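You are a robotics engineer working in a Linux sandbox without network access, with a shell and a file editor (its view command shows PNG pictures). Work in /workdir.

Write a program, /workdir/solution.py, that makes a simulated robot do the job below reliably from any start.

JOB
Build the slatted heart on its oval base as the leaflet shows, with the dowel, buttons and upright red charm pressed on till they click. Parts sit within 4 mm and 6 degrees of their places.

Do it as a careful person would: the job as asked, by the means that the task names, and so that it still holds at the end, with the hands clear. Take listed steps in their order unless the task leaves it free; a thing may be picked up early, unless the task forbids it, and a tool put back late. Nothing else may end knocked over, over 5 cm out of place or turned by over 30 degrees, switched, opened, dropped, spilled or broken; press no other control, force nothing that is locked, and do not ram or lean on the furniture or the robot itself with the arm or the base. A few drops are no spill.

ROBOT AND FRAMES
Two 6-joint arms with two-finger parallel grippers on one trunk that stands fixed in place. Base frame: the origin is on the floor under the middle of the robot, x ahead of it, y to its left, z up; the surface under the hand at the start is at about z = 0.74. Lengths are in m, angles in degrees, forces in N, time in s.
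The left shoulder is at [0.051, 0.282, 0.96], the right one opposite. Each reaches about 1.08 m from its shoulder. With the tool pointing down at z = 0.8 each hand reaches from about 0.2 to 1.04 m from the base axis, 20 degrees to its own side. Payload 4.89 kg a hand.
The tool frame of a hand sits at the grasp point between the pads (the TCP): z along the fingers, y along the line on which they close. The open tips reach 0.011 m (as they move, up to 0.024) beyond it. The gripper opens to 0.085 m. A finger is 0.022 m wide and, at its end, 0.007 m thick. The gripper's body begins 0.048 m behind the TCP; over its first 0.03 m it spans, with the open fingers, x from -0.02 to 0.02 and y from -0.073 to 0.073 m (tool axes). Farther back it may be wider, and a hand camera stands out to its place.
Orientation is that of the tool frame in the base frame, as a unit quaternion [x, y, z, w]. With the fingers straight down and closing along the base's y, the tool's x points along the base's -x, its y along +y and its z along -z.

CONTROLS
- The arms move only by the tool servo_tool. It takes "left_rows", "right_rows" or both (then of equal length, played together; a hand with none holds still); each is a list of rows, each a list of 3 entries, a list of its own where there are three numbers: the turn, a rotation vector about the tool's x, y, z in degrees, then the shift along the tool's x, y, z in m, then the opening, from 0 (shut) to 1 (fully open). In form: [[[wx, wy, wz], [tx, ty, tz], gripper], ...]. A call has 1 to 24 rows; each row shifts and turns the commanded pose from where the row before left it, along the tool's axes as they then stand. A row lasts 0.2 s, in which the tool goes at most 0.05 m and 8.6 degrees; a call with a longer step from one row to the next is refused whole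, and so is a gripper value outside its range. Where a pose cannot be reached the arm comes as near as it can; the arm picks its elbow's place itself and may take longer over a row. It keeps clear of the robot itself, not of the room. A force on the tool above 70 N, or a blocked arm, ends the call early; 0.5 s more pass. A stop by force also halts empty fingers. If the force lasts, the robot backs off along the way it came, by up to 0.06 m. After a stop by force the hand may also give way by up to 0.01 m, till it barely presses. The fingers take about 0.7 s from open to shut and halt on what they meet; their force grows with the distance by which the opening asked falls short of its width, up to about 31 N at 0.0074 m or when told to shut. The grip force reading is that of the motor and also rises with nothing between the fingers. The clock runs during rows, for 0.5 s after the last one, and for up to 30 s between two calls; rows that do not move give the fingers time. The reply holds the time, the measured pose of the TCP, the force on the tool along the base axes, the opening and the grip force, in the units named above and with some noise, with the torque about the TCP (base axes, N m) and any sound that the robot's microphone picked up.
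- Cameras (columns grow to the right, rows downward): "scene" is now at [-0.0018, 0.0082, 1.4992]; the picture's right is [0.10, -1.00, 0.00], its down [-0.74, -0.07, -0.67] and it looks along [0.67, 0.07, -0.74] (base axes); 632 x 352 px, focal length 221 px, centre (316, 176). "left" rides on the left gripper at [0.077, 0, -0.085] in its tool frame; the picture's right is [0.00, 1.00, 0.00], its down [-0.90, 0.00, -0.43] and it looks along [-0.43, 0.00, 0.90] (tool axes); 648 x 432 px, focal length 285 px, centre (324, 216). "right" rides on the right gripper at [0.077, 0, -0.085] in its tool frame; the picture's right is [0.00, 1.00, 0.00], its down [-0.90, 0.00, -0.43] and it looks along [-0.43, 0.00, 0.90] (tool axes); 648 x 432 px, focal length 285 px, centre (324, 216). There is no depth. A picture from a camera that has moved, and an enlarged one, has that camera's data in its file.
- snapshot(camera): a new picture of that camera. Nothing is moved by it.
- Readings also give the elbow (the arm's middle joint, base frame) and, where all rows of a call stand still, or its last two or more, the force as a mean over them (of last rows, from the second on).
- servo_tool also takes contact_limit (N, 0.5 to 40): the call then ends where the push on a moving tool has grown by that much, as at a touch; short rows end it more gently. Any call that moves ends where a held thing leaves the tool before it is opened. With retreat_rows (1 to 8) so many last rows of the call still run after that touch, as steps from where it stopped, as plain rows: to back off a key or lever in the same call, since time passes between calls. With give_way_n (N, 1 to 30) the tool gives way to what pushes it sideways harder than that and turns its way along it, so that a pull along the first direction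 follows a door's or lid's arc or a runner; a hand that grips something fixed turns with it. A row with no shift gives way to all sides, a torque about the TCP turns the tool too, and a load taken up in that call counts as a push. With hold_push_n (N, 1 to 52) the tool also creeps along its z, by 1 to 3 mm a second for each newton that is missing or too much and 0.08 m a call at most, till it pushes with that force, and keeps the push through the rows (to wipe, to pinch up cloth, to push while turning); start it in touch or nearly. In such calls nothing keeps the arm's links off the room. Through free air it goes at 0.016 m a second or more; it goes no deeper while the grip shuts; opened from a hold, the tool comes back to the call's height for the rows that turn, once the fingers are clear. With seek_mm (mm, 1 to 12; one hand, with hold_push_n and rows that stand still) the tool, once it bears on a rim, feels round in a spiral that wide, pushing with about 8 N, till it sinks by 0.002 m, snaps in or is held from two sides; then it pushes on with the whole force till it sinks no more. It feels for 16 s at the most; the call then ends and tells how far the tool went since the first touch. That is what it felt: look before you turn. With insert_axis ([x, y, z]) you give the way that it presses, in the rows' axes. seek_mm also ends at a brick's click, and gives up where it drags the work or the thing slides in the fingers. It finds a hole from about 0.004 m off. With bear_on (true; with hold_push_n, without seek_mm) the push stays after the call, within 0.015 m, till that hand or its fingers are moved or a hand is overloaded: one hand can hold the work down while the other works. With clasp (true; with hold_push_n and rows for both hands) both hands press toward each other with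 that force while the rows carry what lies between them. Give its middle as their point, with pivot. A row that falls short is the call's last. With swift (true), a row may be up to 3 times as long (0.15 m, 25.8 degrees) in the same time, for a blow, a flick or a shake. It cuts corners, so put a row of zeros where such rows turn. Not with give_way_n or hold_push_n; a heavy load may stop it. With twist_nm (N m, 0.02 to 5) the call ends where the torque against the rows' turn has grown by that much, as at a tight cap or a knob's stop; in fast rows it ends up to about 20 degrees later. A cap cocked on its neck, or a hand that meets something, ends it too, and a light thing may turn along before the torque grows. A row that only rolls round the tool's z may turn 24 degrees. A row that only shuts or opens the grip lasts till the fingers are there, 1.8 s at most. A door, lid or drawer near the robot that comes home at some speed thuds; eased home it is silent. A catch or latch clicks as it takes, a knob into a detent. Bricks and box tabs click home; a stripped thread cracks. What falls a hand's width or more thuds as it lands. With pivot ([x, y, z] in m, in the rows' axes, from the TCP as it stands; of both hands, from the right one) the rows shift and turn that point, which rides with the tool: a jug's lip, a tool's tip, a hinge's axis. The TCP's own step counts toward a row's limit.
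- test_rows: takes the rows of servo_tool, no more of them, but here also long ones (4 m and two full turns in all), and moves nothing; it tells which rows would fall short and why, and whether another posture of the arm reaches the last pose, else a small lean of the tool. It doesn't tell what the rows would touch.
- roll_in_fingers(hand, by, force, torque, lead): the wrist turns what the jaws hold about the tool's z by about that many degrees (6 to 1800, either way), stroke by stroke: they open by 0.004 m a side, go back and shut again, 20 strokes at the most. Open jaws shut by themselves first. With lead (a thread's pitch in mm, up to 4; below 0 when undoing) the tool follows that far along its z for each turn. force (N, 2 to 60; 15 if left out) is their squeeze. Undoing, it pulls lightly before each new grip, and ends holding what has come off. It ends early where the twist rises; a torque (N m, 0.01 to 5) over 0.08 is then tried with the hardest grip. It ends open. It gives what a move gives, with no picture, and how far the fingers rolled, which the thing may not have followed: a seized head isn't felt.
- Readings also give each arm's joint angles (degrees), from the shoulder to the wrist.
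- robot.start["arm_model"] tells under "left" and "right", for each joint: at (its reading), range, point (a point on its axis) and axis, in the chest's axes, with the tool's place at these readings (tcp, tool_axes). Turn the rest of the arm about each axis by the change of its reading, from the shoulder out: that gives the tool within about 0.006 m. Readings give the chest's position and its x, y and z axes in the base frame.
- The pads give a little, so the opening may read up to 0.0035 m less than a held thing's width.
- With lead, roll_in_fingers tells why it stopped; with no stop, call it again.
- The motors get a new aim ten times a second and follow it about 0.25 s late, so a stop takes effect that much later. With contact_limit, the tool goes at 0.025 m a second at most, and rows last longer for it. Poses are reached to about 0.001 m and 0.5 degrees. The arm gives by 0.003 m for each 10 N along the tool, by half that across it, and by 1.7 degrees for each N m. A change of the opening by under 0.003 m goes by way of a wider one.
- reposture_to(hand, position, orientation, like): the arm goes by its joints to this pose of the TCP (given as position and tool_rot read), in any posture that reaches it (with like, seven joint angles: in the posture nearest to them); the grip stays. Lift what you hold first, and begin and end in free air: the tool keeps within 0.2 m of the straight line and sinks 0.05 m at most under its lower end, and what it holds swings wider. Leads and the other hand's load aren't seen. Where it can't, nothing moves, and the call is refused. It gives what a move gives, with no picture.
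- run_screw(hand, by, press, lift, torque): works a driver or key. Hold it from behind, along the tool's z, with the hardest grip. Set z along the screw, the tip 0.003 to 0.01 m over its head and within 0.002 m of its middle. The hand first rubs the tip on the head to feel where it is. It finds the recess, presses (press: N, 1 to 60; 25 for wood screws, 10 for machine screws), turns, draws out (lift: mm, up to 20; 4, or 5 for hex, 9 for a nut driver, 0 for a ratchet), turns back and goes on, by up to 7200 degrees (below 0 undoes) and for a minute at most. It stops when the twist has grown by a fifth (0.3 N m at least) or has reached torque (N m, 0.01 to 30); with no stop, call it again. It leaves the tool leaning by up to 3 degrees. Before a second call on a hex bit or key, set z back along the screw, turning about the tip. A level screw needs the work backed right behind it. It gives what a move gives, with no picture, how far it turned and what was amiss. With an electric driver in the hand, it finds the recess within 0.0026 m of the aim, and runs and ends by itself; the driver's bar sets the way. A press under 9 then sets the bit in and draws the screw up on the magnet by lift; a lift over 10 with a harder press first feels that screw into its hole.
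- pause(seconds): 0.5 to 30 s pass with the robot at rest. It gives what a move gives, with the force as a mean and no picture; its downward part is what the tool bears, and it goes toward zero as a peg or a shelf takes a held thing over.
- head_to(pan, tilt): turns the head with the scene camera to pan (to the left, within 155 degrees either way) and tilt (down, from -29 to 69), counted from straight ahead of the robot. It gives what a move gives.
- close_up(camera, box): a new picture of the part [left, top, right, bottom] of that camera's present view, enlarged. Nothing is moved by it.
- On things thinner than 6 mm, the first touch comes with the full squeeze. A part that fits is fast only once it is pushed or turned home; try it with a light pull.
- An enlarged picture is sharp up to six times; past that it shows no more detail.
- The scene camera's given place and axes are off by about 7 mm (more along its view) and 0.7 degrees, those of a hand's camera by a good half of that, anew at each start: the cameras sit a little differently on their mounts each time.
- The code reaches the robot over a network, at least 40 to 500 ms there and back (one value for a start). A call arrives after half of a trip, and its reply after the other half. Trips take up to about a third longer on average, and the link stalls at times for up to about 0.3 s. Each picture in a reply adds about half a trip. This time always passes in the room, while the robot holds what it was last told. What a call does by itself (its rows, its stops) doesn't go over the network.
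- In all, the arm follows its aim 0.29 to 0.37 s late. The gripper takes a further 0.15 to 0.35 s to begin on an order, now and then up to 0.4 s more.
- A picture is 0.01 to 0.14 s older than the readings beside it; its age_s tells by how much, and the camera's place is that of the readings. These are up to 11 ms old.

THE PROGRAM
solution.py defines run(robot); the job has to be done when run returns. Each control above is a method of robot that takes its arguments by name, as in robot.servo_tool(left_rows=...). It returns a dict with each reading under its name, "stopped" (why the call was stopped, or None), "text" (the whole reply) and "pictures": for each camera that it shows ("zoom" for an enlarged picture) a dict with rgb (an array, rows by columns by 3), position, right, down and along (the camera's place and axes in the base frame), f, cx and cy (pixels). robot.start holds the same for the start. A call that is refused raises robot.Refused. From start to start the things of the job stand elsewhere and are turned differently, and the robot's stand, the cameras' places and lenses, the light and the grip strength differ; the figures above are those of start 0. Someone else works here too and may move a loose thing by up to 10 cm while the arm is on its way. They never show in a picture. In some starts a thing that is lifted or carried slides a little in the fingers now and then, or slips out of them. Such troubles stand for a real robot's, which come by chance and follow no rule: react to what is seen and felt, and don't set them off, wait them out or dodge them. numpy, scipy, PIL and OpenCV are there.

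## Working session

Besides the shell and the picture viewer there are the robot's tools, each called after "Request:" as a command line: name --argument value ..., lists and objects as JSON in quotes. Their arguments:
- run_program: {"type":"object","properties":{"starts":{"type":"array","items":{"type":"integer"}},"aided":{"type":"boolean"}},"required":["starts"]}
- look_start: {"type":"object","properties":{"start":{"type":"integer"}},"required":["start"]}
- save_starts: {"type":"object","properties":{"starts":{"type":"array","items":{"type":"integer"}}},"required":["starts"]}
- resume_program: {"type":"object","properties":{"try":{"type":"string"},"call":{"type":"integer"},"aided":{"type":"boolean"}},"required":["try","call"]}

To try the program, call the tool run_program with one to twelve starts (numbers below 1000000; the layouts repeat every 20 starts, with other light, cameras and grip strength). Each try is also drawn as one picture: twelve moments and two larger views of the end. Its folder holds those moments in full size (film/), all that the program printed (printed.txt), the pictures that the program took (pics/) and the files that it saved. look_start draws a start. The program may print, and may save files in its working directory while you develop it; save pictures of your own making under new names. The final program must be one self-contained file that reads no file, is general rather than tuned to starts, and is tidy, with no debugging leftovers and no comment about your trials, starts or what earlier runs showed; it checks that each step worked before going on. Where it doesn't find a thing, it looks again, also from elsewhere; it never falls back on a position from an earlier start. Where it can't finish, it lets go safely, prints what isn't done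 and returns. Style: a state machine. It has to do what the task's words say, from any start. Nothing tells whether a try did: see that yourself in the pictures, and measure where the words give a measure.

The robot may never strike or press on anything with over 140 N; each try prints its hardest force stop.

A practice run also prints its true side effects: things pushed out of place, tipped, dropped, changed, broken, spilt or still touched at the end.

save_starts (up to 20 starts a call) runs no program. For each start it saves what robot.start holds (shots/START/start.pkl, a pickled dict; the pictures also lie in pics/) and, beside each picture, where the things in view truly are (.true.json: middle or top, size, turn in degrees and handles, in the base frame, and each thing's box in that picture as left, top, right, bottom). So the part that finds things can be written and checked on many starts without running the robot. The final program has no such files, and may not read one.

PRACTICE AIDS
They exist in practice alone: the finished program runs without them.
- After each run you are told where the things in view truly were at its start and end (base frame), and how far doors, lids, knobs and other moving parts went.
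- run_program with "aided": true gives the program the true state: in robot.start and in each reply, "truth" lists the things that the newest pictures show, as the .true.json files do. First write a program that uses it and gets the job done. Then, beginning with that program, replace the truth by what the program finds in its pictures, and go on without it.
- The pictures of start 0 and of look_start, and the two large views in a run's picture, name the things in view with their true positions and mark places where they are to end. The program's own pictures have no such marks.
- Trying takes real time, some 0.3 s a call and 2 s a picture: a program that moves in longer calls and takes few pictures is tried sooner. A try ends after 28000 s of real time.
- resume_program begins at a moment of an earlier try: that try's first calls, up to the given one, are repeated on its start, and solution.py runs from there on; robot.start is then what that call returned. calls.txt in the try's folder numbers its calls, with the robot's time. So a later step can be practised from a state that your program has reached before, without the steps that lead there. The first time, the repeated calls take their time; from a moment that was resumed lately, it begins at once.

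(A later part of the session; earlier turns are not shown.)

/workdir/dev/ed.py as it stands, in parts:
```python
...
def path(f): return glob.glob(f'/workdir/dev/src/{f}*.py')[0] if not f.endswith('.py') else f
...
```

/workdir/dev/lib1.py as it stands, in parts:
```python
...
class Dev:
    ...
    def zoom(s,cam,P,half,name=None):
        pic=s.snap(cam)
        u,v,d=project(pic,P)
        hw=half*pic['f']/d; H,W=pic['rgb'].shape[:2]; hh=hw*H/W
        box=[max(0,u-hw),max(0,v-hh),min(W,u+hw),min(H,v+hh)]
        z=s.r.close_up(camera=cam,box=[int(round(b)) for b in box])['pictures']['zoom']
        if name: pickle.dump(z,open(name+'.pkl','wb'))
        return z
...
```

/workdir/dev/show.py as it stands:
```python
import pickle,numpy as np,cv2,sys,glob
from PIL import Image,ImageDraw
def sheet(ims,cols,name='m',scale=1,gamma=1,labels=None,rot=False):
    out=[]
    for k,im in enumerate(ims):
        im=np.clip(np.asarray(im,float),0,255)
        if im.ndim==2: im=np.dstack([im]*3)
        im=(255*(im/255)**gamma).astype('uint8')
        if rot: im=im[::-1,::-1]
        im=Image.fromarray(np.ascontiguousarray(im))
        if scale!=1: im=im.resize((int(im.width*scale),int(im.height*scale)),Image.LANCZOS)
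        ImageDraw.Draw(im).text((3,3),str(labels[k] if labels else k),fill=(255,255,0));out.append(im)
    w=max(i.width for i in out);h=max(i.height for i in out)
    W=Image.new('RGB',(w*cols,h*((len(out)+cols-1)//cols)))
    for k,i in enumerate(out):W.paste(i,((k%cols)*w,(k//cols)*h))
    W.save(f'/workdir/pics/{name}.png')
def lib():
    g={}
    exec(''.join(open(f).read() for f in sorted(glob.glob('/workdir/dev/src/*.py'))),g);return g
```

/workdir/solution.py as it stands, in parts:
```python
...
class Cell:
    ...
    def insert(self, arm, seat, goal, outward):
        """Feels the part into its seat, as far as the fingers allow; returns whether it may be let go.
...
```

Request:
run_program --starts '[135,136,137,138,139,140,141,142,143,144]'

```text
start 135: the program ran to its end; ended at 1281 s after 712 calls; force stops 0; side effects: none; picture: runs/062_start135/film.png
truly, at the start (base frame, m): oval base middle [0.543, 0.013, 0.749], turned -86.0 degrees; large bead middle [0.39, -0.349, 0.757], turned -168.0 degrees; large bead middle [0.398, -0.42, 0.752], turned 156.0 degrees; large bead middle [0.278, -0.065, 0.752], turned -144.0 degrees; batten frame middle [0.492, -0.216, 0.761], turned -27.0 degrees; white slat middle [0.545, 0.381, 0.756], turned -91.0 degrees; blue slat middle [0.297, 0.116, 0.743], turned -84.0 degrees; purple slat middle [0.47, 0.381, 0.76], turned -91.0 degrees; black slat middle [0.339, 0.383, 0.756], turned -91.0 degrees; square dowel middle [0.55, -0.34, 0.844], turned -90.0 degrees; wooden button middle [0.608, -0.142, 0.747], turned 55.0 degrees; wooden button middle [0.636, -0.424, 0.747], turned -57.0 degrees; red heart charm middle [0.343, -0.276, 0.751], turned 47.0 degrees; heart leaflet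 middle [0.765, 0.07, 0.873], turned -97.0 degrees; button tray middle [0.435, -0.245, 0.748], turned -90.0 degrees; slat tray middle [0.444, 0.382, 0.748], turned -91.0 degrees
truly, at the end (base frame, m): oval base middle [0.557, 0.111, 0.749], turned -91.0 degrees; large bead middle [0.557, 0.111, 0.823], turned -155.0 degrees; large bead middle [0.557, 0.11, 0.8], turned 6.0 degrees; large bead middle [0.557, 0.111, 0.777], turned -131.0 degrees; batten frame middle [0.549, 0.111, 0.953], turned -91.0 degrees; white slat middle [0.546, 0.111, 0.873], turned -91.0 degrees; blue slat middle [0.545, 0.111, 0.926], turned -91.0 degrees; purple slat middle [0.54, 0.111, 0.965], turned -91.0 degrees; black slat middle [0.543, 0.112, 1.016], turned -91.0 degrees; square dowel middle [0.557, 0.111, 0.844], turned 89.0 degrees; wooden button middle [0.533, 0.139, 1.009], turned -110.0 degrees; wooden button middle [0.534, 0.139, 0.965], turned -90.0 degrees; wooden button middle [0.535, 0.085, 0.892], turned -90.0 degrees; wooden button middle [0.535, 0.139, 0.926], turned 92.0 degrees; wooden button middle [0.534, 0.085, 0.965], turned -88.0 degrees; wooden button middle [0.533, 0.085, 1.009], turned 89.0 degrees
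The heart is built.

start 136: the program ran to its end; ended at 1867 s after 971 calls; force stops 0; side effects: none; picture: runs/062_start136/film.png
truly, at the start (base frame, m): oval base middle [0.834, 0.047, 0.749], turned 175.0 degrees; large bead middle [0.684, 0.064, 0.752], turned -46.0 degrees; large bead middle [0.604, -0.111, 0.757], turned 68.0 degrees; large bead middle [0.595, 0.105, 0.752], turned -73.0 degrees; batten frame middle [0.79, -0.12, 0.761], turned -90.0 degrees; white slat middle [0.84, 0.352, 0.756], turned -91.0 degrees; blue slat middle [0.705, 0.355, 0.756], turned -91.0 degrees; purple slat middle [0.766, 0.354, 0.76], turned -91.0 degrees; black slat middle [0.635, 0.357, 0.756], turned -91.0 degrees; square dowel middle [0.85, -0.29, 0.844], turned -90.0 degrees; wooden button middle [0.584, 0.032, 0.747], turned -28.0 degrees; wooden button middle [0.702, -0.29, 0.752], turned 50.0 degrees; wooden button middle [0.676, -0.381, 0.747], turned 5.0 degrees; wooden button middle [0.722, -0.397, 0.747], turned -59.0 degrees; wooden button middle [0.668, 0.139, 0.747], turned 26.0 degrees; wooden button middle [0.664, -0.043, 0.747], turned 3.0 degrees
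truly, at the end (base frame, m): oval base middle [0.598, 0.099, 0.749], turned 88.0 degrees; large bead middle [0.597, 0.099, 0.8], turned -55.0 degrees; large bead middle [0.598, 0.099, 0.823], turned 39.0 degrees; large bead middle [0.598, 0.1, 0.777], turned -26.0 degrees; batten frame middle [0.59, 0.099, 0.953], turned -91.0 degrees; white slat middle [0.587, 0.099, 0.873], turned -91.0 degrees; blue slat middle [0.585, 0.099, 0.926], turned -91.0 degrees; purple slat middle [0.58, 0.1, 0.965], turned -91.0 degrees; black slat middle [0.583, 0.1, 1.016], turned -91.0 degrees; square dowel middle [0.597, 0.099, 0.844], turned -91.0 degrees; wooden button middle [0.575, 0.127, 0.965], turned 91.0 degrees; wooden button middle [0.576, 0.127, 0.926], turned 89.0 degrees; wooden button middle [0.573, 0.073, 1.009], turned 93.0 degrees; wooden button middle [0.574, 0.073, 0.965], turned -93.0 degrees; wooden button middle [0.575, 0.073, 0.926], turned 88.0 degrees; wooden button middle [0.576, 0.073, 0.892], turned 88.0 degrees
Could not pick the next part up: the base with its dowel is not where it was.
Could not put the part in its place: the blue slat does not go on.
Could not put the part in its place: the purple slat does not go on.
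The heart is built.

start 137: the program ran to its end; ended at 1722 s after 836 calls; force stops 0; side effects: none; picture: runs/062_start137/film.png
truly, at the start (base frame, m): oval base middle [0.615, -0.116, 0.749], turned 174.0 degrees; large bead middle [0.368, -0.219, 0.752], turned -129.0 degrees; large bead middle [0.572, -0.227, 0.752], turned 124.0 degrees; large bead middle [0.378, -0.299, 0.757], turned 47.0 degrees; batten frame middle [0.54, -0.32, 0.761], turned -90.0 degrees; white slat middle [0.573, 0.126, 0.756], turned -89.0 degrees; blue slat middle [0.438, 0.125, 0.756], turned -89.0 degrees; purple slat middle [0.498, 0.125, 0.76], turned -89.0 degrees; black slat middle [0.367, 0.124, 0.756], turned -89.0 degrees; square dowel middle [0.6, -0.49, 0.844], turned -90.0 degrees; wooden button middle [0.688, -0.418, 0.747], turned 45.0 degrees; wooden button middle [0.481, -0.469, 0.752], turned -40.0 degrees; wooden button middle [0.464, -0.146, 0.747], turned 46.0 degrees; wooden button middle [0.295, -0.083, 0.747], turned 5.0 degrees; wooden button middle [0.478, -0.105, 0.747], turned -84.0 degrees; wooden button middle [0.419, -0.22, 0.747], turned 124.0 degrees
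truly, at the end (base frame, m): oval base middle [0.546, -0.122, 0.749], turned 87.0 degrees; large bead middle [0.546, -0.122, 0.823], turned -77.0 degrees; large bead middle [0.545, -0.122, 0.777], turned 104.0 degrees; large bead middle [0.545, -0.122, 0.8], turned 29.0 degrees; batten frame middle [0.538, -0.122, 0.953], turned -92.0 degrees; white slat middle [0.535, -0.121, 0.873], turned -92.0 degrees; blue slat middle [0.534, -0.121, 0.926], turned -92.0 degrees; purple slat middle [0.529, -0.121, 0.965], turned -92.0 degrees; black slat middle [0.532, -0.121, 1.016], turned -92.0 degrees; square dowel middle [0.546, -0.122, 0.844], turned -2.0 degrees; wooden button middle [0.523, -0.148, 0.926], turned 88.0 degrees; wooden button middle [0.525, -0.094, 0.926], turned -95.0 degrees; wooden button middle [0.524, -0.148, 0.892], turned -87.0 degrees; wooden button middle [0.526, -0.094, 0.892], turned -91.0 degrees; wooden button middle [0.524, -0.094, 0.965], turned 91.0 degrees; wooden button middle [0.521, -0.148, 1.009], turned 90.0 degrees
Could not make room and set the stand where both arms can work on it: the base with its dowel is not where it was.
Could not put the part in its place: the bead does not go on.
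Could not put the part in its place: the white slat has slid too deep into the fingers.
Could not get straight after a setback: the white slat is not where it was.
The heart is built.

start 138: the program ran to its end; ended at 1315 s after 691 calls; force stops 0; side effects: none; picture: runs/062_start138/film.png
truly, at the start (base frame, m): oval base middle [0.574, -0.022, 0.749], turned 177.0 degrees; large bead middle [0.633, -0.5, 0.752], turned -87.0 degrees; large bead middle [0.336, -0.148, 0.752], turned 172.0 degrees; large bead middle [0.731, -0.381, 0.752], turned 97.0 degrees; batten frame middle [0.485, -0.261, 0.761], turned 99.0 degrees; white slat middle [0.584, 0.269, 0.756], turned -79.0 degrees; blue slat middle [0.451, 0.244, 0.756], turned -79.0 degrees; purple slat middle [0.511, 0.256, 0.76], turned -79.0 degrees; black slat middle [0.382, 0.231, 0.756], turned -79.0 degrees; square dowel middle [0.6, -0.44, 0.844], turned -90.0 degrees; wooden button middle [0.619, -0.156, 0.747], turned -23.0 degrees; wooden button middle [0.629, -0.275, 0.752], turned -116.0 degrees; red heart charm middle [0.604, -0.368, 0.751], turned -127.0 degrees; slat tray middle [0.485, 0.251, 0.748], turned -79.0 degrees; button tray middle [0.485, -0.345, 0.748], turned -90.0 degrees; heart leaflet middle [0.829, -0.108, 0.873], turned -95.0 degrees
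truly, at the end (base frame, m): oval base middle [0.559, 0.007, 0.749], turned 89.0 degrees; large bead middle [0.559, 0.008, 0.823], turned 79.0 degrees; large bead middle [0.56, 0.008, 0.777], turned -170.0 degrees; large bead middle [0.559, 0.007, 0.8], turned 127.0 degrees; batten frame middle [0.552, 0.007, 0.953], turned -92.0 degrees; white slat middle [0.548, 0.008, 0.873], turned -92.0 degrees; blue slat middle [0.547, 0.008, 0.926], turned -92.0 degrees; purple slat middle [0.543, 0.008, 0.965], turned -91.0 degrees; black slat middle [0.546, 0.007, 1.016], turned -92.0 degrees; square dowel middle [0.559, 0.007, 0.844], turned -2.0 degrees; wooden button middle [0.537, 0.034, 1.01], turned 83.0 degrees; wooden button middle [0.537, 0.035, 0.966], turned -93.0 degrees; wooden button middle [0.535, -0.02, 1.009], turned 87.0 degrees; wooden button middle [0.537, -0.019, 0.926], turned 88.0 degrees; wooden button middle [0.536, -0.019, 0.965], turned 88.0 degrees; wooden button middle [0.539, 0.035, 0.893], turned 87.0 degrees
Could not pick the next part up: the button is not where it was.
The heart is built.

start 139: the program ran to its end; ended at 1384 s after 731 calls; force stops 0; side effects: none; picture: runs/062_start139/film.png
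truly, at the start (base frame, m): oval base middle [0.549, -0.034, 0.749], turned -75.0 degrees; large bead middle [0.575, -0.377, 0.757], turned -45.0 degrees; large bead middle [0.422, -0.44, 0.757], turned -21.0 degrees; large bead middle [0.309, -0.139, 0.752], turned 71.0 degrees; batten frame middle [0.489, -0.27, 0.761], turned 104.0 degrees; white slat middle [0.575, 0.257, 0.756], turned -101.0 degrees; blue slat middle [0.442, 0.283, 0.756], turned -101.0 degrees; purple slat middle [0.502, 0.272, 0.76], turned -101.0 degrees; black slat middle [0.374, 0.297, 0.756], turned -101.0 degrees; square dowel middle [0.6, -0.44, 0.844], turned -90.0 degrees; wooden button middle [0.681, -0.25, 0.747], turned -62.0 degrees; wooden button middle [0.655, -0.334, 0.747], turned 172.0 degrees; wooden button middle [0.646, -0.196, 0.747], turned 91.0 degrees; wooden button middle [0.762, -0.452, 0.747], turned 14.0 degrees; wooden button middle [0.43, -0.03, 0.747], turned 41.0 degrees; wooden button middle [0.425, -0.174, 0.747], turned 88.0 degrees
truly, at the end (base frame, m): oval base middle [0.561, 0.001, 0.749], turned -92.0 degrees; large bead middle [0.562, 0.001, 0.823], turned -31.0 degrees; large bead middle [0.561, 0.001, 0.8], turned -82.0 degrees; large bead middle [0.561, 0.001, 0.777], turned 67.0 degrees; batten frame middle [0.553, 0.001, 0.953], turned -91.0 degrees; white slat middle [0.55, 0.001, 0.873], turned -91.0 degrees; blue slat middle [0.549, 0.001, 0.926], turned -91.0 degrees; purple slat middle [0.544, 0.001, 0.965], turned -91.0 degrees; black slat middle [0.546, 0.0, 1.016], turned -91.0 degrees; square dowel middle [0.561, 0.001, 0.844], turned 89.0 degrees; wooden button middle [0.539, 0.028, 0.926], turned -93.0 degrees; wooden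 button middle [0.539, -0.026, 0.892], turned 92.0 degrees; wooden button middle [0.54, 0.028, 0.892], turned -90.0 degrees; wooden button middle [0.538, -0.026, 0.926], turned -93.0 degrees; wooden button middle [0.537, 0.028, 1.009], turned 89.0 degrees; wooden button middle [0.536, -0.026, 1.009], turned 87.0 degrees
Could not pick the next part up: the button is not where it was.
The heart is built.

start 140: the program ran to its end; ended at 1462 s after 731 calls; force stops 0; side effects: none; picture: runs/062_start140/film.png
truly, at the start (base frame, m): oval base middle [0.709, 0.045, 0.749], turned 173.0 degrees; large bead middle [0.658, -0.363, 0.757], turned -70.0 degrees; large bead middle [0.863, -0.278, 0.752], turned 15.0 degrees; large bead middle [0.517, -0.05, 0.752], turned 122.0 degrees; batten frame middle [0.715, -0.169, 0.761], turned 73.0 degrees; white slat middle [0.766, 0.333, 0.756], turned -95.0 degrees; blue slat middle [0.631, 0.345, 0.756], turned -95.0 degrees; purple slat middle [0.692, 0.339, 0.76], turned -95.0 degrees; black slat middle [0.561, 0.351, 0.756], turned -95.0 degrees; square dowel middle [0.8, -0.34, 0.844], turned -90.0 degrees; wooden button middle [0.864, -0.043, 0.747], turned 93.0 degrees; wooden button middle [0.56, -0.322, 0.752], turned -54.0 degrees; wooden button middle [0.733, -0.398, 0.747], turned -170.0 degrees; wooden button middle [0.948, -0.344, 0.747], turned -29.0 degrees; wooden button middle [0.826, -0.219, 0.752], turned -159.0 degrees; wooden button middle [0.589, -0.014, 0.747], turned -173.0 degrees
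truly, at the end (base frame, m): oval base middle [0.598, 0.099, 0.749], turned 92.0 degrees; large bead middle [0.598, 0.099, 0.8], turned 115.0 degrees; large bead middle [0.598, 0.099, 0.823], turned 106.0 degrees; large bead middle [0.598, 0.099, 0.777], turned 123.0 degrees; batten frame middle [0.59, 0.098, 0.953], turned -88.0 degrees; white slat middle [0.587, 0.099, 0.873], turned -88.0 degrees; blue slat middle [0.586, 0.098, 0.926], turned -88.0 degrees; purple slat middle [0.581, 0.097, 0.965], turned -88.0 degrees; black slat middle [0.584, 0.097, 1.016], turned -88.0 degrees; square dowel middle [0.598, 0.099, 0.844], turned -88.0 degrees; wooden button middle [0.577, 0.071, 0.926], turned -87.0 degrees; wooden button middle [0.573, 0.124, 1.01], turned -92.0 degrees; wooden button middle [0.576, 0.125, 0.893], turned -89.0 degrees; wooden button middle [0.575, 0.125, 0.927], turned 91.0 degrees; wooden button middle [0.578, 0.071, 0.892], turned 94.0 degrees; wooden button middle [0.575, 0.07, 1.009], turned -58.0 degrees
Could not put the part in its place: the purple slat has slid too deep into the fingers.
The heart is built.

start 141: the program ran to its end; ended at 2528 s after 1290 calls; force stops 0; side effects: sh charm on the floor; picture: runs/062_start141/film.png
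truly, at the start (base frame, m): oval base middle [0.539, -0.024, 0.749], turned 157.0 degrees; large bead middle [0.396, -0.379, 0.757], turned 121.0 degrees; large bead middle [0.71, -0.335, 0.752], turned 114.0 degrees; large bead middle [0.568, -0.332, 0.757], turned 120.0 degrees; batten frame middle [0.322, -0.074, 0.756], turned -91.0 degrees; white slat middle [0.509, 0.293, 0.756], turned -91.0 degrees; blue slat middle [0.374, 0.295, 0.756], turned -91.0 degrees; purple slat middle [0.434, 0.294, 0.76], turned -91.0 degrees; black slat middle [0.303, 0.297, 0.756], turned -91.0 degrees; square dowel middle [0.55, -0.39, 0.844], turned -90.0 degrees; wooden button middle [0.413, -0.242, 0.752], turned 144.0 degrees; wooden button middle [0.572, -0.172, 0.752], turned -135.0 degrees; wooden button middle [0.399, -0.302, 0.752], turned 10.0 degrees; wooden button middle [0.647, -0.302, 0.747], turned 68.0 degrees; wooden button middle [0.559, -0.258, 0.752], turned -64.0 degrees; red heart charm middle [0.526, -0.508, 0.746], turned 59.0 degrees
truly, at the end (base frame, m): oval base middle [0.543, 0.007, 0.749], turned 91.0 degrees; large bead middle [0.544, 0.007, 0.777], turned 85.0 degrees; large bead middle [0.543, 0.008, 0.8], turned 174.0 degrees; large bead middle [0.543, 0.007, 0.823], turned -150.0 degrees; batten frame middle [0.535, 0.008, 0.953], turned -90.0 degrees; white slat middle [0.532, 0.008, 0.873], turned -90.0 degrees; blue slat middle [0.531, 0.007, 0.926], turned -89.0 degrees; purple slat middle [0.456, 0.012, 0.744], turned -110.0 degrees; black slat middle [0.529, 0.008, 1.016], turned -90.0 degrees; square dowel middle [0.543, 0.007, 0.844], turned 0.0 degrees; wooden button middle [0.519, 0.035, 1.009], turned 91.0 degrees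; wooden button middle [0.522, 0.034, 0.892], turned -92.0 degrees; wooden button middle [0.519, -0.019, 1.009], turned -90.0 degrees; wooden button middle [0.521, 0.034, 0.926], turned 92.0 degrees; wooden button middle [0.52, 0.034, 0.965], turned 93.0 degrees; wooden button middle [0.52, -0.02, 0.965], turned 91.0 degrees
Could not pick the next part up: the bead is not where it was.
Could not pick the next part up: the button is not where it was.
Could not see that the part sits: the charm is not where it was.
Could not put the part in its place: the charm is not where it was.
Could not decide what comes next: the charm is not where it was.
Could not decide what comes next: the charm is not where it was.
Could not decide what comes next: the charm is not where it was.
Could not decide what comes next: the charm is not where it was.
Could not decide what comes next: the charm is not where it was.
Could not decide what comes next: the charm is not where it was.
Could not decide what comes next: the charm is not where it was.
Could not decide what comes next: the charm is not where it was.
Could not decide what comes next: the charm is not where it was.
Could not decide what comes next: the charm is not where it was.
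Could not decide what comes next: the charm is not where it was.
Not done: charm.

start 142: the program ran to its end; ended at 1407 s after 771 calls; force stops 0; side effects: none; picture: runs/062_start142/film.png
truly, at the start (base frame, m): oval base middle [0.35, 0.04, 0.749], turned -114.0 degrees; large bead middle [0.529, -0.273, 0.757], turned -139.0 degrees; large bead middle [0.245, -0.251, 0.752], turned -105.0 degrees; large bead middle [0.441, -0.198, 0.757], turned -83.0 degrees; batten frame middle [0.568, 0.018, 0.756], turned 1.0 degrees; white slat middle [0.513, 0.317, 0.756], turned -92.0 degrees; blue slat middle [0.378, 0.323, 0.756], turned -92.0 degrees; purple slat middle [0.438, 0.32, 0.76], turned -92.0 degrees; black slat middle [0.308, 0.326, 0.756], turned -92.0 degrees; square dowel middle [0.55, -0.39, 0.844], turned -90.0 degrees; wooden button middle [0.551, -0.421, 0.752], turned 138.0 degrees; wooden button middle [0.466, -0.121, 0.747], turned 90.0 degrees; wooden button middle [0.64, -0.383, 0.747], turned -10.0 degrees; wooden button middle [0.441, -0.37, 0.752], turned 78.0 degrees; wooden button middle [0.539, -0.11, 0.747], turned -94.0 degrees; red heart charm middle [0.546, -0.213, 0.751], turned 33.0 degrees
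truly, at the end (base frame, m): oval base middle [0.556, 0.058, 0.749], turned -89.0 degrees; large bead middle [0.556, 0.057, 0.8], turned -130.0 degrees; large bead middle [0.556, 0.058, 0.823], turned -163.0 degrees; large bead middle [0.556, 0.058, 0.777], turned -84.0 degrees; batten frame middle [0.549, 0.058, 0.953], turned -90.0 degrees; white slat middle [0.545, 0.059, 0.873], turned -89.0 degrees; blue slat middle [0.544, 0.058, 0.926], turned -90.0 degrees; purple slat middle [0.539, 0.058, 0.965], turned -89.0 degrees; black slat middle [0.542, 0.058, 1.016], turned -90.0 degrees; square dowel middle [0.556, 0.058, 0.844], turned -179.0 degrees; wooden button middle [0.535, 0.031, 0.892], turned -89.0 degrees; wooden button middle [0.535, 0.031, 0.926], turned 91.0 degrees; wooden button middle [0.534, 0.031, 0.965], turned -105.0 degrees; wooden button middle [0.533, 0.085, 0.965], turned -65.0 degrees; wooden button middle [0.533, 0.031, 1.009], turned 91.0 degrees; wooden button middle [0.534, 0.085, 0.926], turned -90.0 degrees
Could not pick the next part up: the button is not where it was.
The heart is built.

start 143: the program ran to its end; ended at 1546 s after 778 calls; force stops 0; side effects: none; picture: runs/062_start143/film.png
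truly, at the start (base frame, m): oval base middle [0.811, 0.024, 0.749], turned 171.0 degrees; large bead middle [1.027, -0.421, 0.752], turned -35.0 degrees; large bead middle [0.594, -0.315, 0.752], turned 67.0 degrees; large bead middle [0.729, -0.227, 0.757], turned -54.0 degrees; batten frame middle [0.84, -0.17, 0.761], turned -90.0 degrees; white slat middle [0.88, 0.362, 0.756], turned -98.0 degrees; blue slat middle [0.746, 0.38, 0.756], turned -98.0 degrees; purple slat middle [0.778, 0.161, 0.747], turned 8.0 degrees; black slat middle [0.676, 0.389, 0.756], turned -98.0 degrees; square dowel middle [0.9, -0.34, 0.844], turned -90.0 degrees; wooden button middle [0.691, -0.286, 0.752], turned 127.0 degrees; wooden button middle [0.825, -0.333, 0.752], turned -23.0 degrees; wooden button middle [0.683, 0.055, 0.747], turned -21.0 degrees; wooden button middle [0.865, -0.262, 0.752], turned -155.0 degrees; wooden button middle [0.656, -0.333, 0.752], turned 137.0 degrees; wooden button middle [0.778, -0.357, 0.752], turned 77.0 degrees
truly, at the end (base frame, m): oval base middle [0.644, 0.016, 0.749], turned 92.0 degrees; large bead middle [0.644, 0.017, 0.823], turned 56.0 degrees; large bead middle [0.644, 0.016, 0.8], turned 143.0 degrees; large bead middle [0.644, 0.016, 0.777], turned -39.0 degrees; batten frame middle [0.636, 0.016, 0.953], turned -89.0 degrees; white slat middle [0.633, 0.017, 0.873], turned -89.0 degrees; blue slat middle [0.632, 0.016, 0.926], turned -89.0 degrees; purple slat middle [0.627, 0.016, 0.965], turned -89.0 degrees; black slat middle [0.63, 0.017, 1.016], turned -89.0 degrees; square dowel middle [0.644, 0.016, 0.844], turned -89.0 degrees; wooden button middle [0.621, 0.043, 0.965], turned 90.0 degrees; wooden button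 middle [0.623, -0.011, 0.926], turned -93.0 degrees; wooden button middle [0.62, 0.043, 1.009], turned -90.0 degrees; wooden button middle [0.623, 0.043, 0.892], turned -94.0 degrees; wooden button middle [0.62, -0.011, 1.009], turned 90.0 degrees; wooden button middle [0.622, 0.043, 0.926], turned 156.0 degrees
Could not put the part in its place: the white slat cannot be mounted as it is held.
The heart is built.

start 144: the program ran to its end; ended at 1417 s after 811 calls; force stops 0; side effects: none; picture: runs/062_start144/film.png
truly, at the start (base frame, m): oval base middle [0.846, 0.047, 0.749], turned -87.0 degrees; large bead middle [0.911, -0.081, 0.752], turned -31.0 degrees; large bead middle [0.702, -0.43, 0.752], turned 64.0 degrees; large bead middle [1.056, -0.256, 0.752], turned -119.0 degrees; batten frame middle [0.679, -0.021, 0.756], turned -104.0 degrees; white slat middle [0.886, 0.347, 0.756], turned -103.0 degrees; blue slat middle [0.754, 0.376, 0.756], turned -103.0 degrees; purple slat middle [0.813, 0.363, 0.76], turned -103.0 degrees; black slat middle [0.686, 0.392, 0.756], turned -103.0 degrees; square dowel middle [0.9, -0.34, 0.844], turned -90.0 degrees; wooden button middle [0.956, -0.014, 0.747], turned 111.0 degrees; wooden button middle [0.734, -0.327, 0.752], turned 178.0 degrees; wooden button middle [0.603, -0.244, 0.747], turned -117.0 degrees; wooden button middle [0.644, -0.36, 0.752], turned 66.0 degrees; wooden button middle [0.691, 0.095, 0.747], turned 23.0 degrees; wooden button middle [0.763, -0.12, 0.752], turned 177.0 degrees
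truly, at the end (base frame, m): oval base middle [0.659, 0.009, 0.749], turned -93.0 degrees; large bead middle [0.659, 0.009, 0.8], turned -33.0 degrees; large bead middle [0.658, 0.009, 0.777], turned -128.0 degrees; large bead middle [0.659, 0.01, 0.823], turned -47.0 degrees; batten frame middle [0.651, 0.009, 0.953], turned -92.0 degrees; white slat middle [0.648, 0.011, 0.873], turned -92.0 degrees; blue slat middle [0.647, 0.009, 0.926], turned -92.0 degrees; purple slat middle [0.642, 0.008, 0.965], turned -92.0 degrees; black slat middle [0.644, 0.007, 1.016], turned -92.0 degrees; square dowel middle [0.659, 0.009, 0.844], turned -2.0 degrees; wooden button middle [0.639, 0.038, 0.893], turned -91.0 degrees; wooden button middle [0.634, -0.019, 1.009], turned 84.0 degrees; wooden button middle [0.636, 0.035, 1.01], turned -91.0 degrees; wooden button middle [0.637, -0.016, 0.892], turned 89.0 degrees; wooden button middle [0.638, 0.037, 0.927], turned 88.0 degrees; wooden button middle [0.636, -0.017, 0.926], turned -91.0 degrees
Could not pick the next part up: the base with its dowel is not where it was.
The heart is built.
```

```bash
cd /workdir && cat dev/src/*.py | cmp - solution.py && echo same; python - <<'E'
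import sys;sys.path.insert(0,'dev')
from off import *
import os
ims=[];lab=[]
for k in (135,136,137,138,139,140,142,143,144):
    fs=sorted(glob.glob(f'runs/062_start{k}/pics/*zoom.png'),key=lambda f:int(os.path.basename(f).split('_')[0]))
    for f in (fs[-3],fs[-1]):
        ims.append(np.array(Image.open(f).convert('RGB').resize((648,432))));lab.append(f'{k} '+os.path.basename(f))
sheet(ims,6,scale=.42,labels=lab);os.rename('pics/m.png','pics/ends.png')
fs=sorted(glob.glob('runs/062_start141/pics/*zoom.png'),key=lambda f:int(os.path.basename(f).split('_')[0]))[-16:]
sheet([np.array(Image.open(f).convert('RGB').resize((648,432))) for f in fs],4,scale=.55,labels=[os.path.basename(f) for f in fs])
E
```

```text
same
```

View /workdir/pics/ends.png

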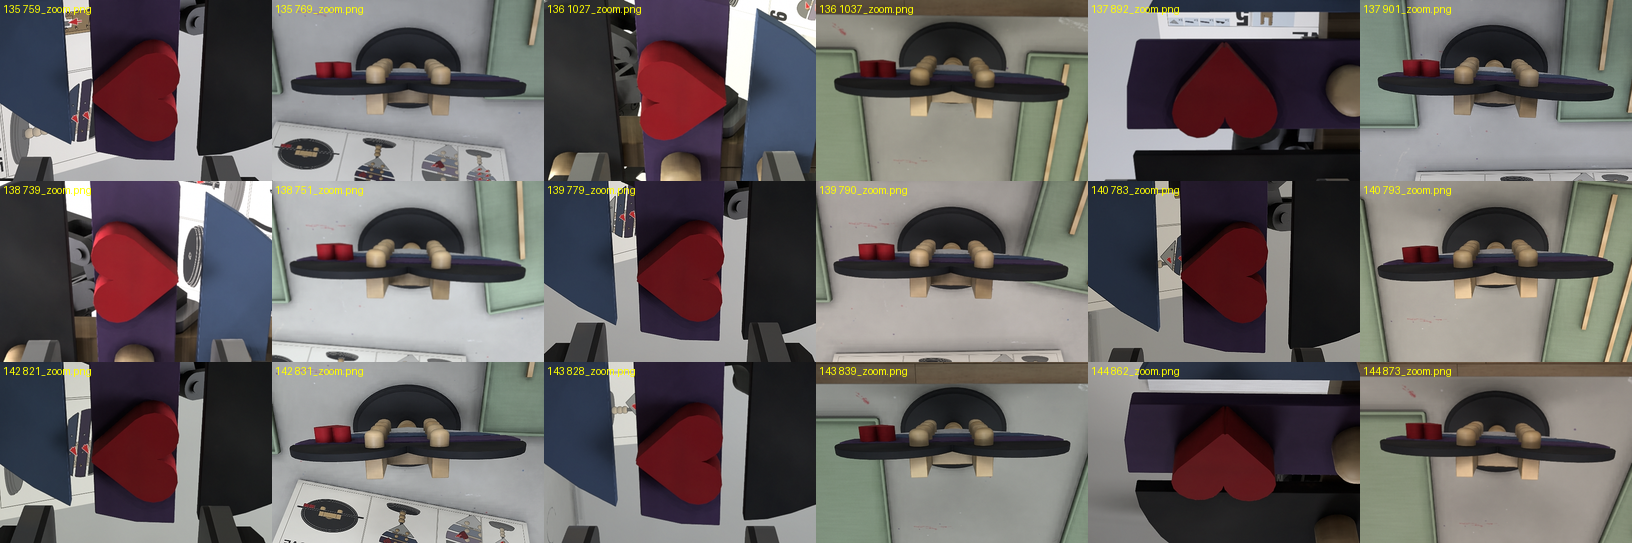

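View /workdir/pics/m.png

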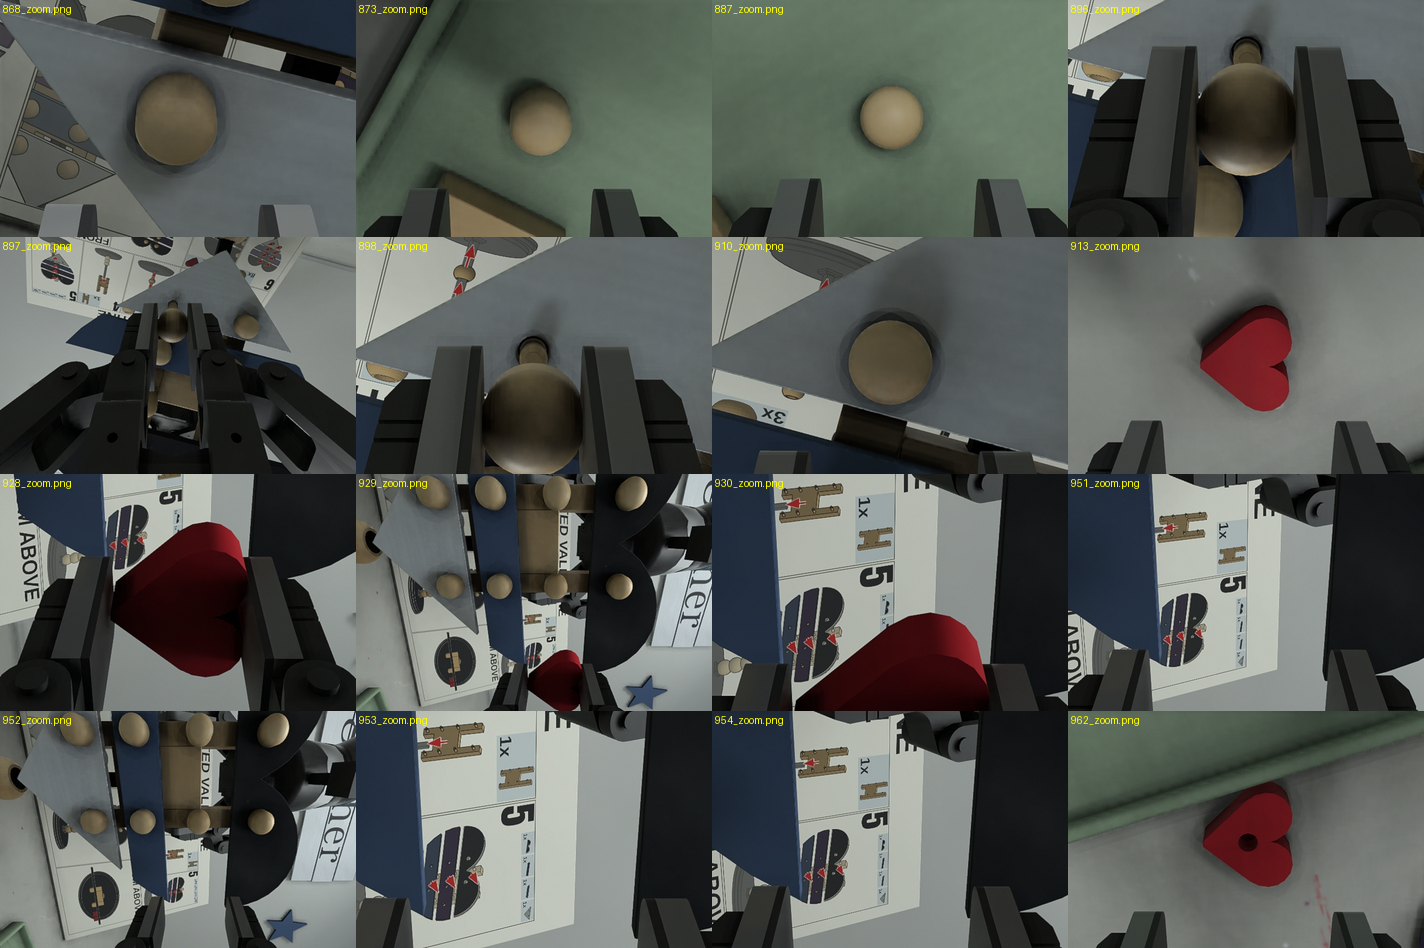

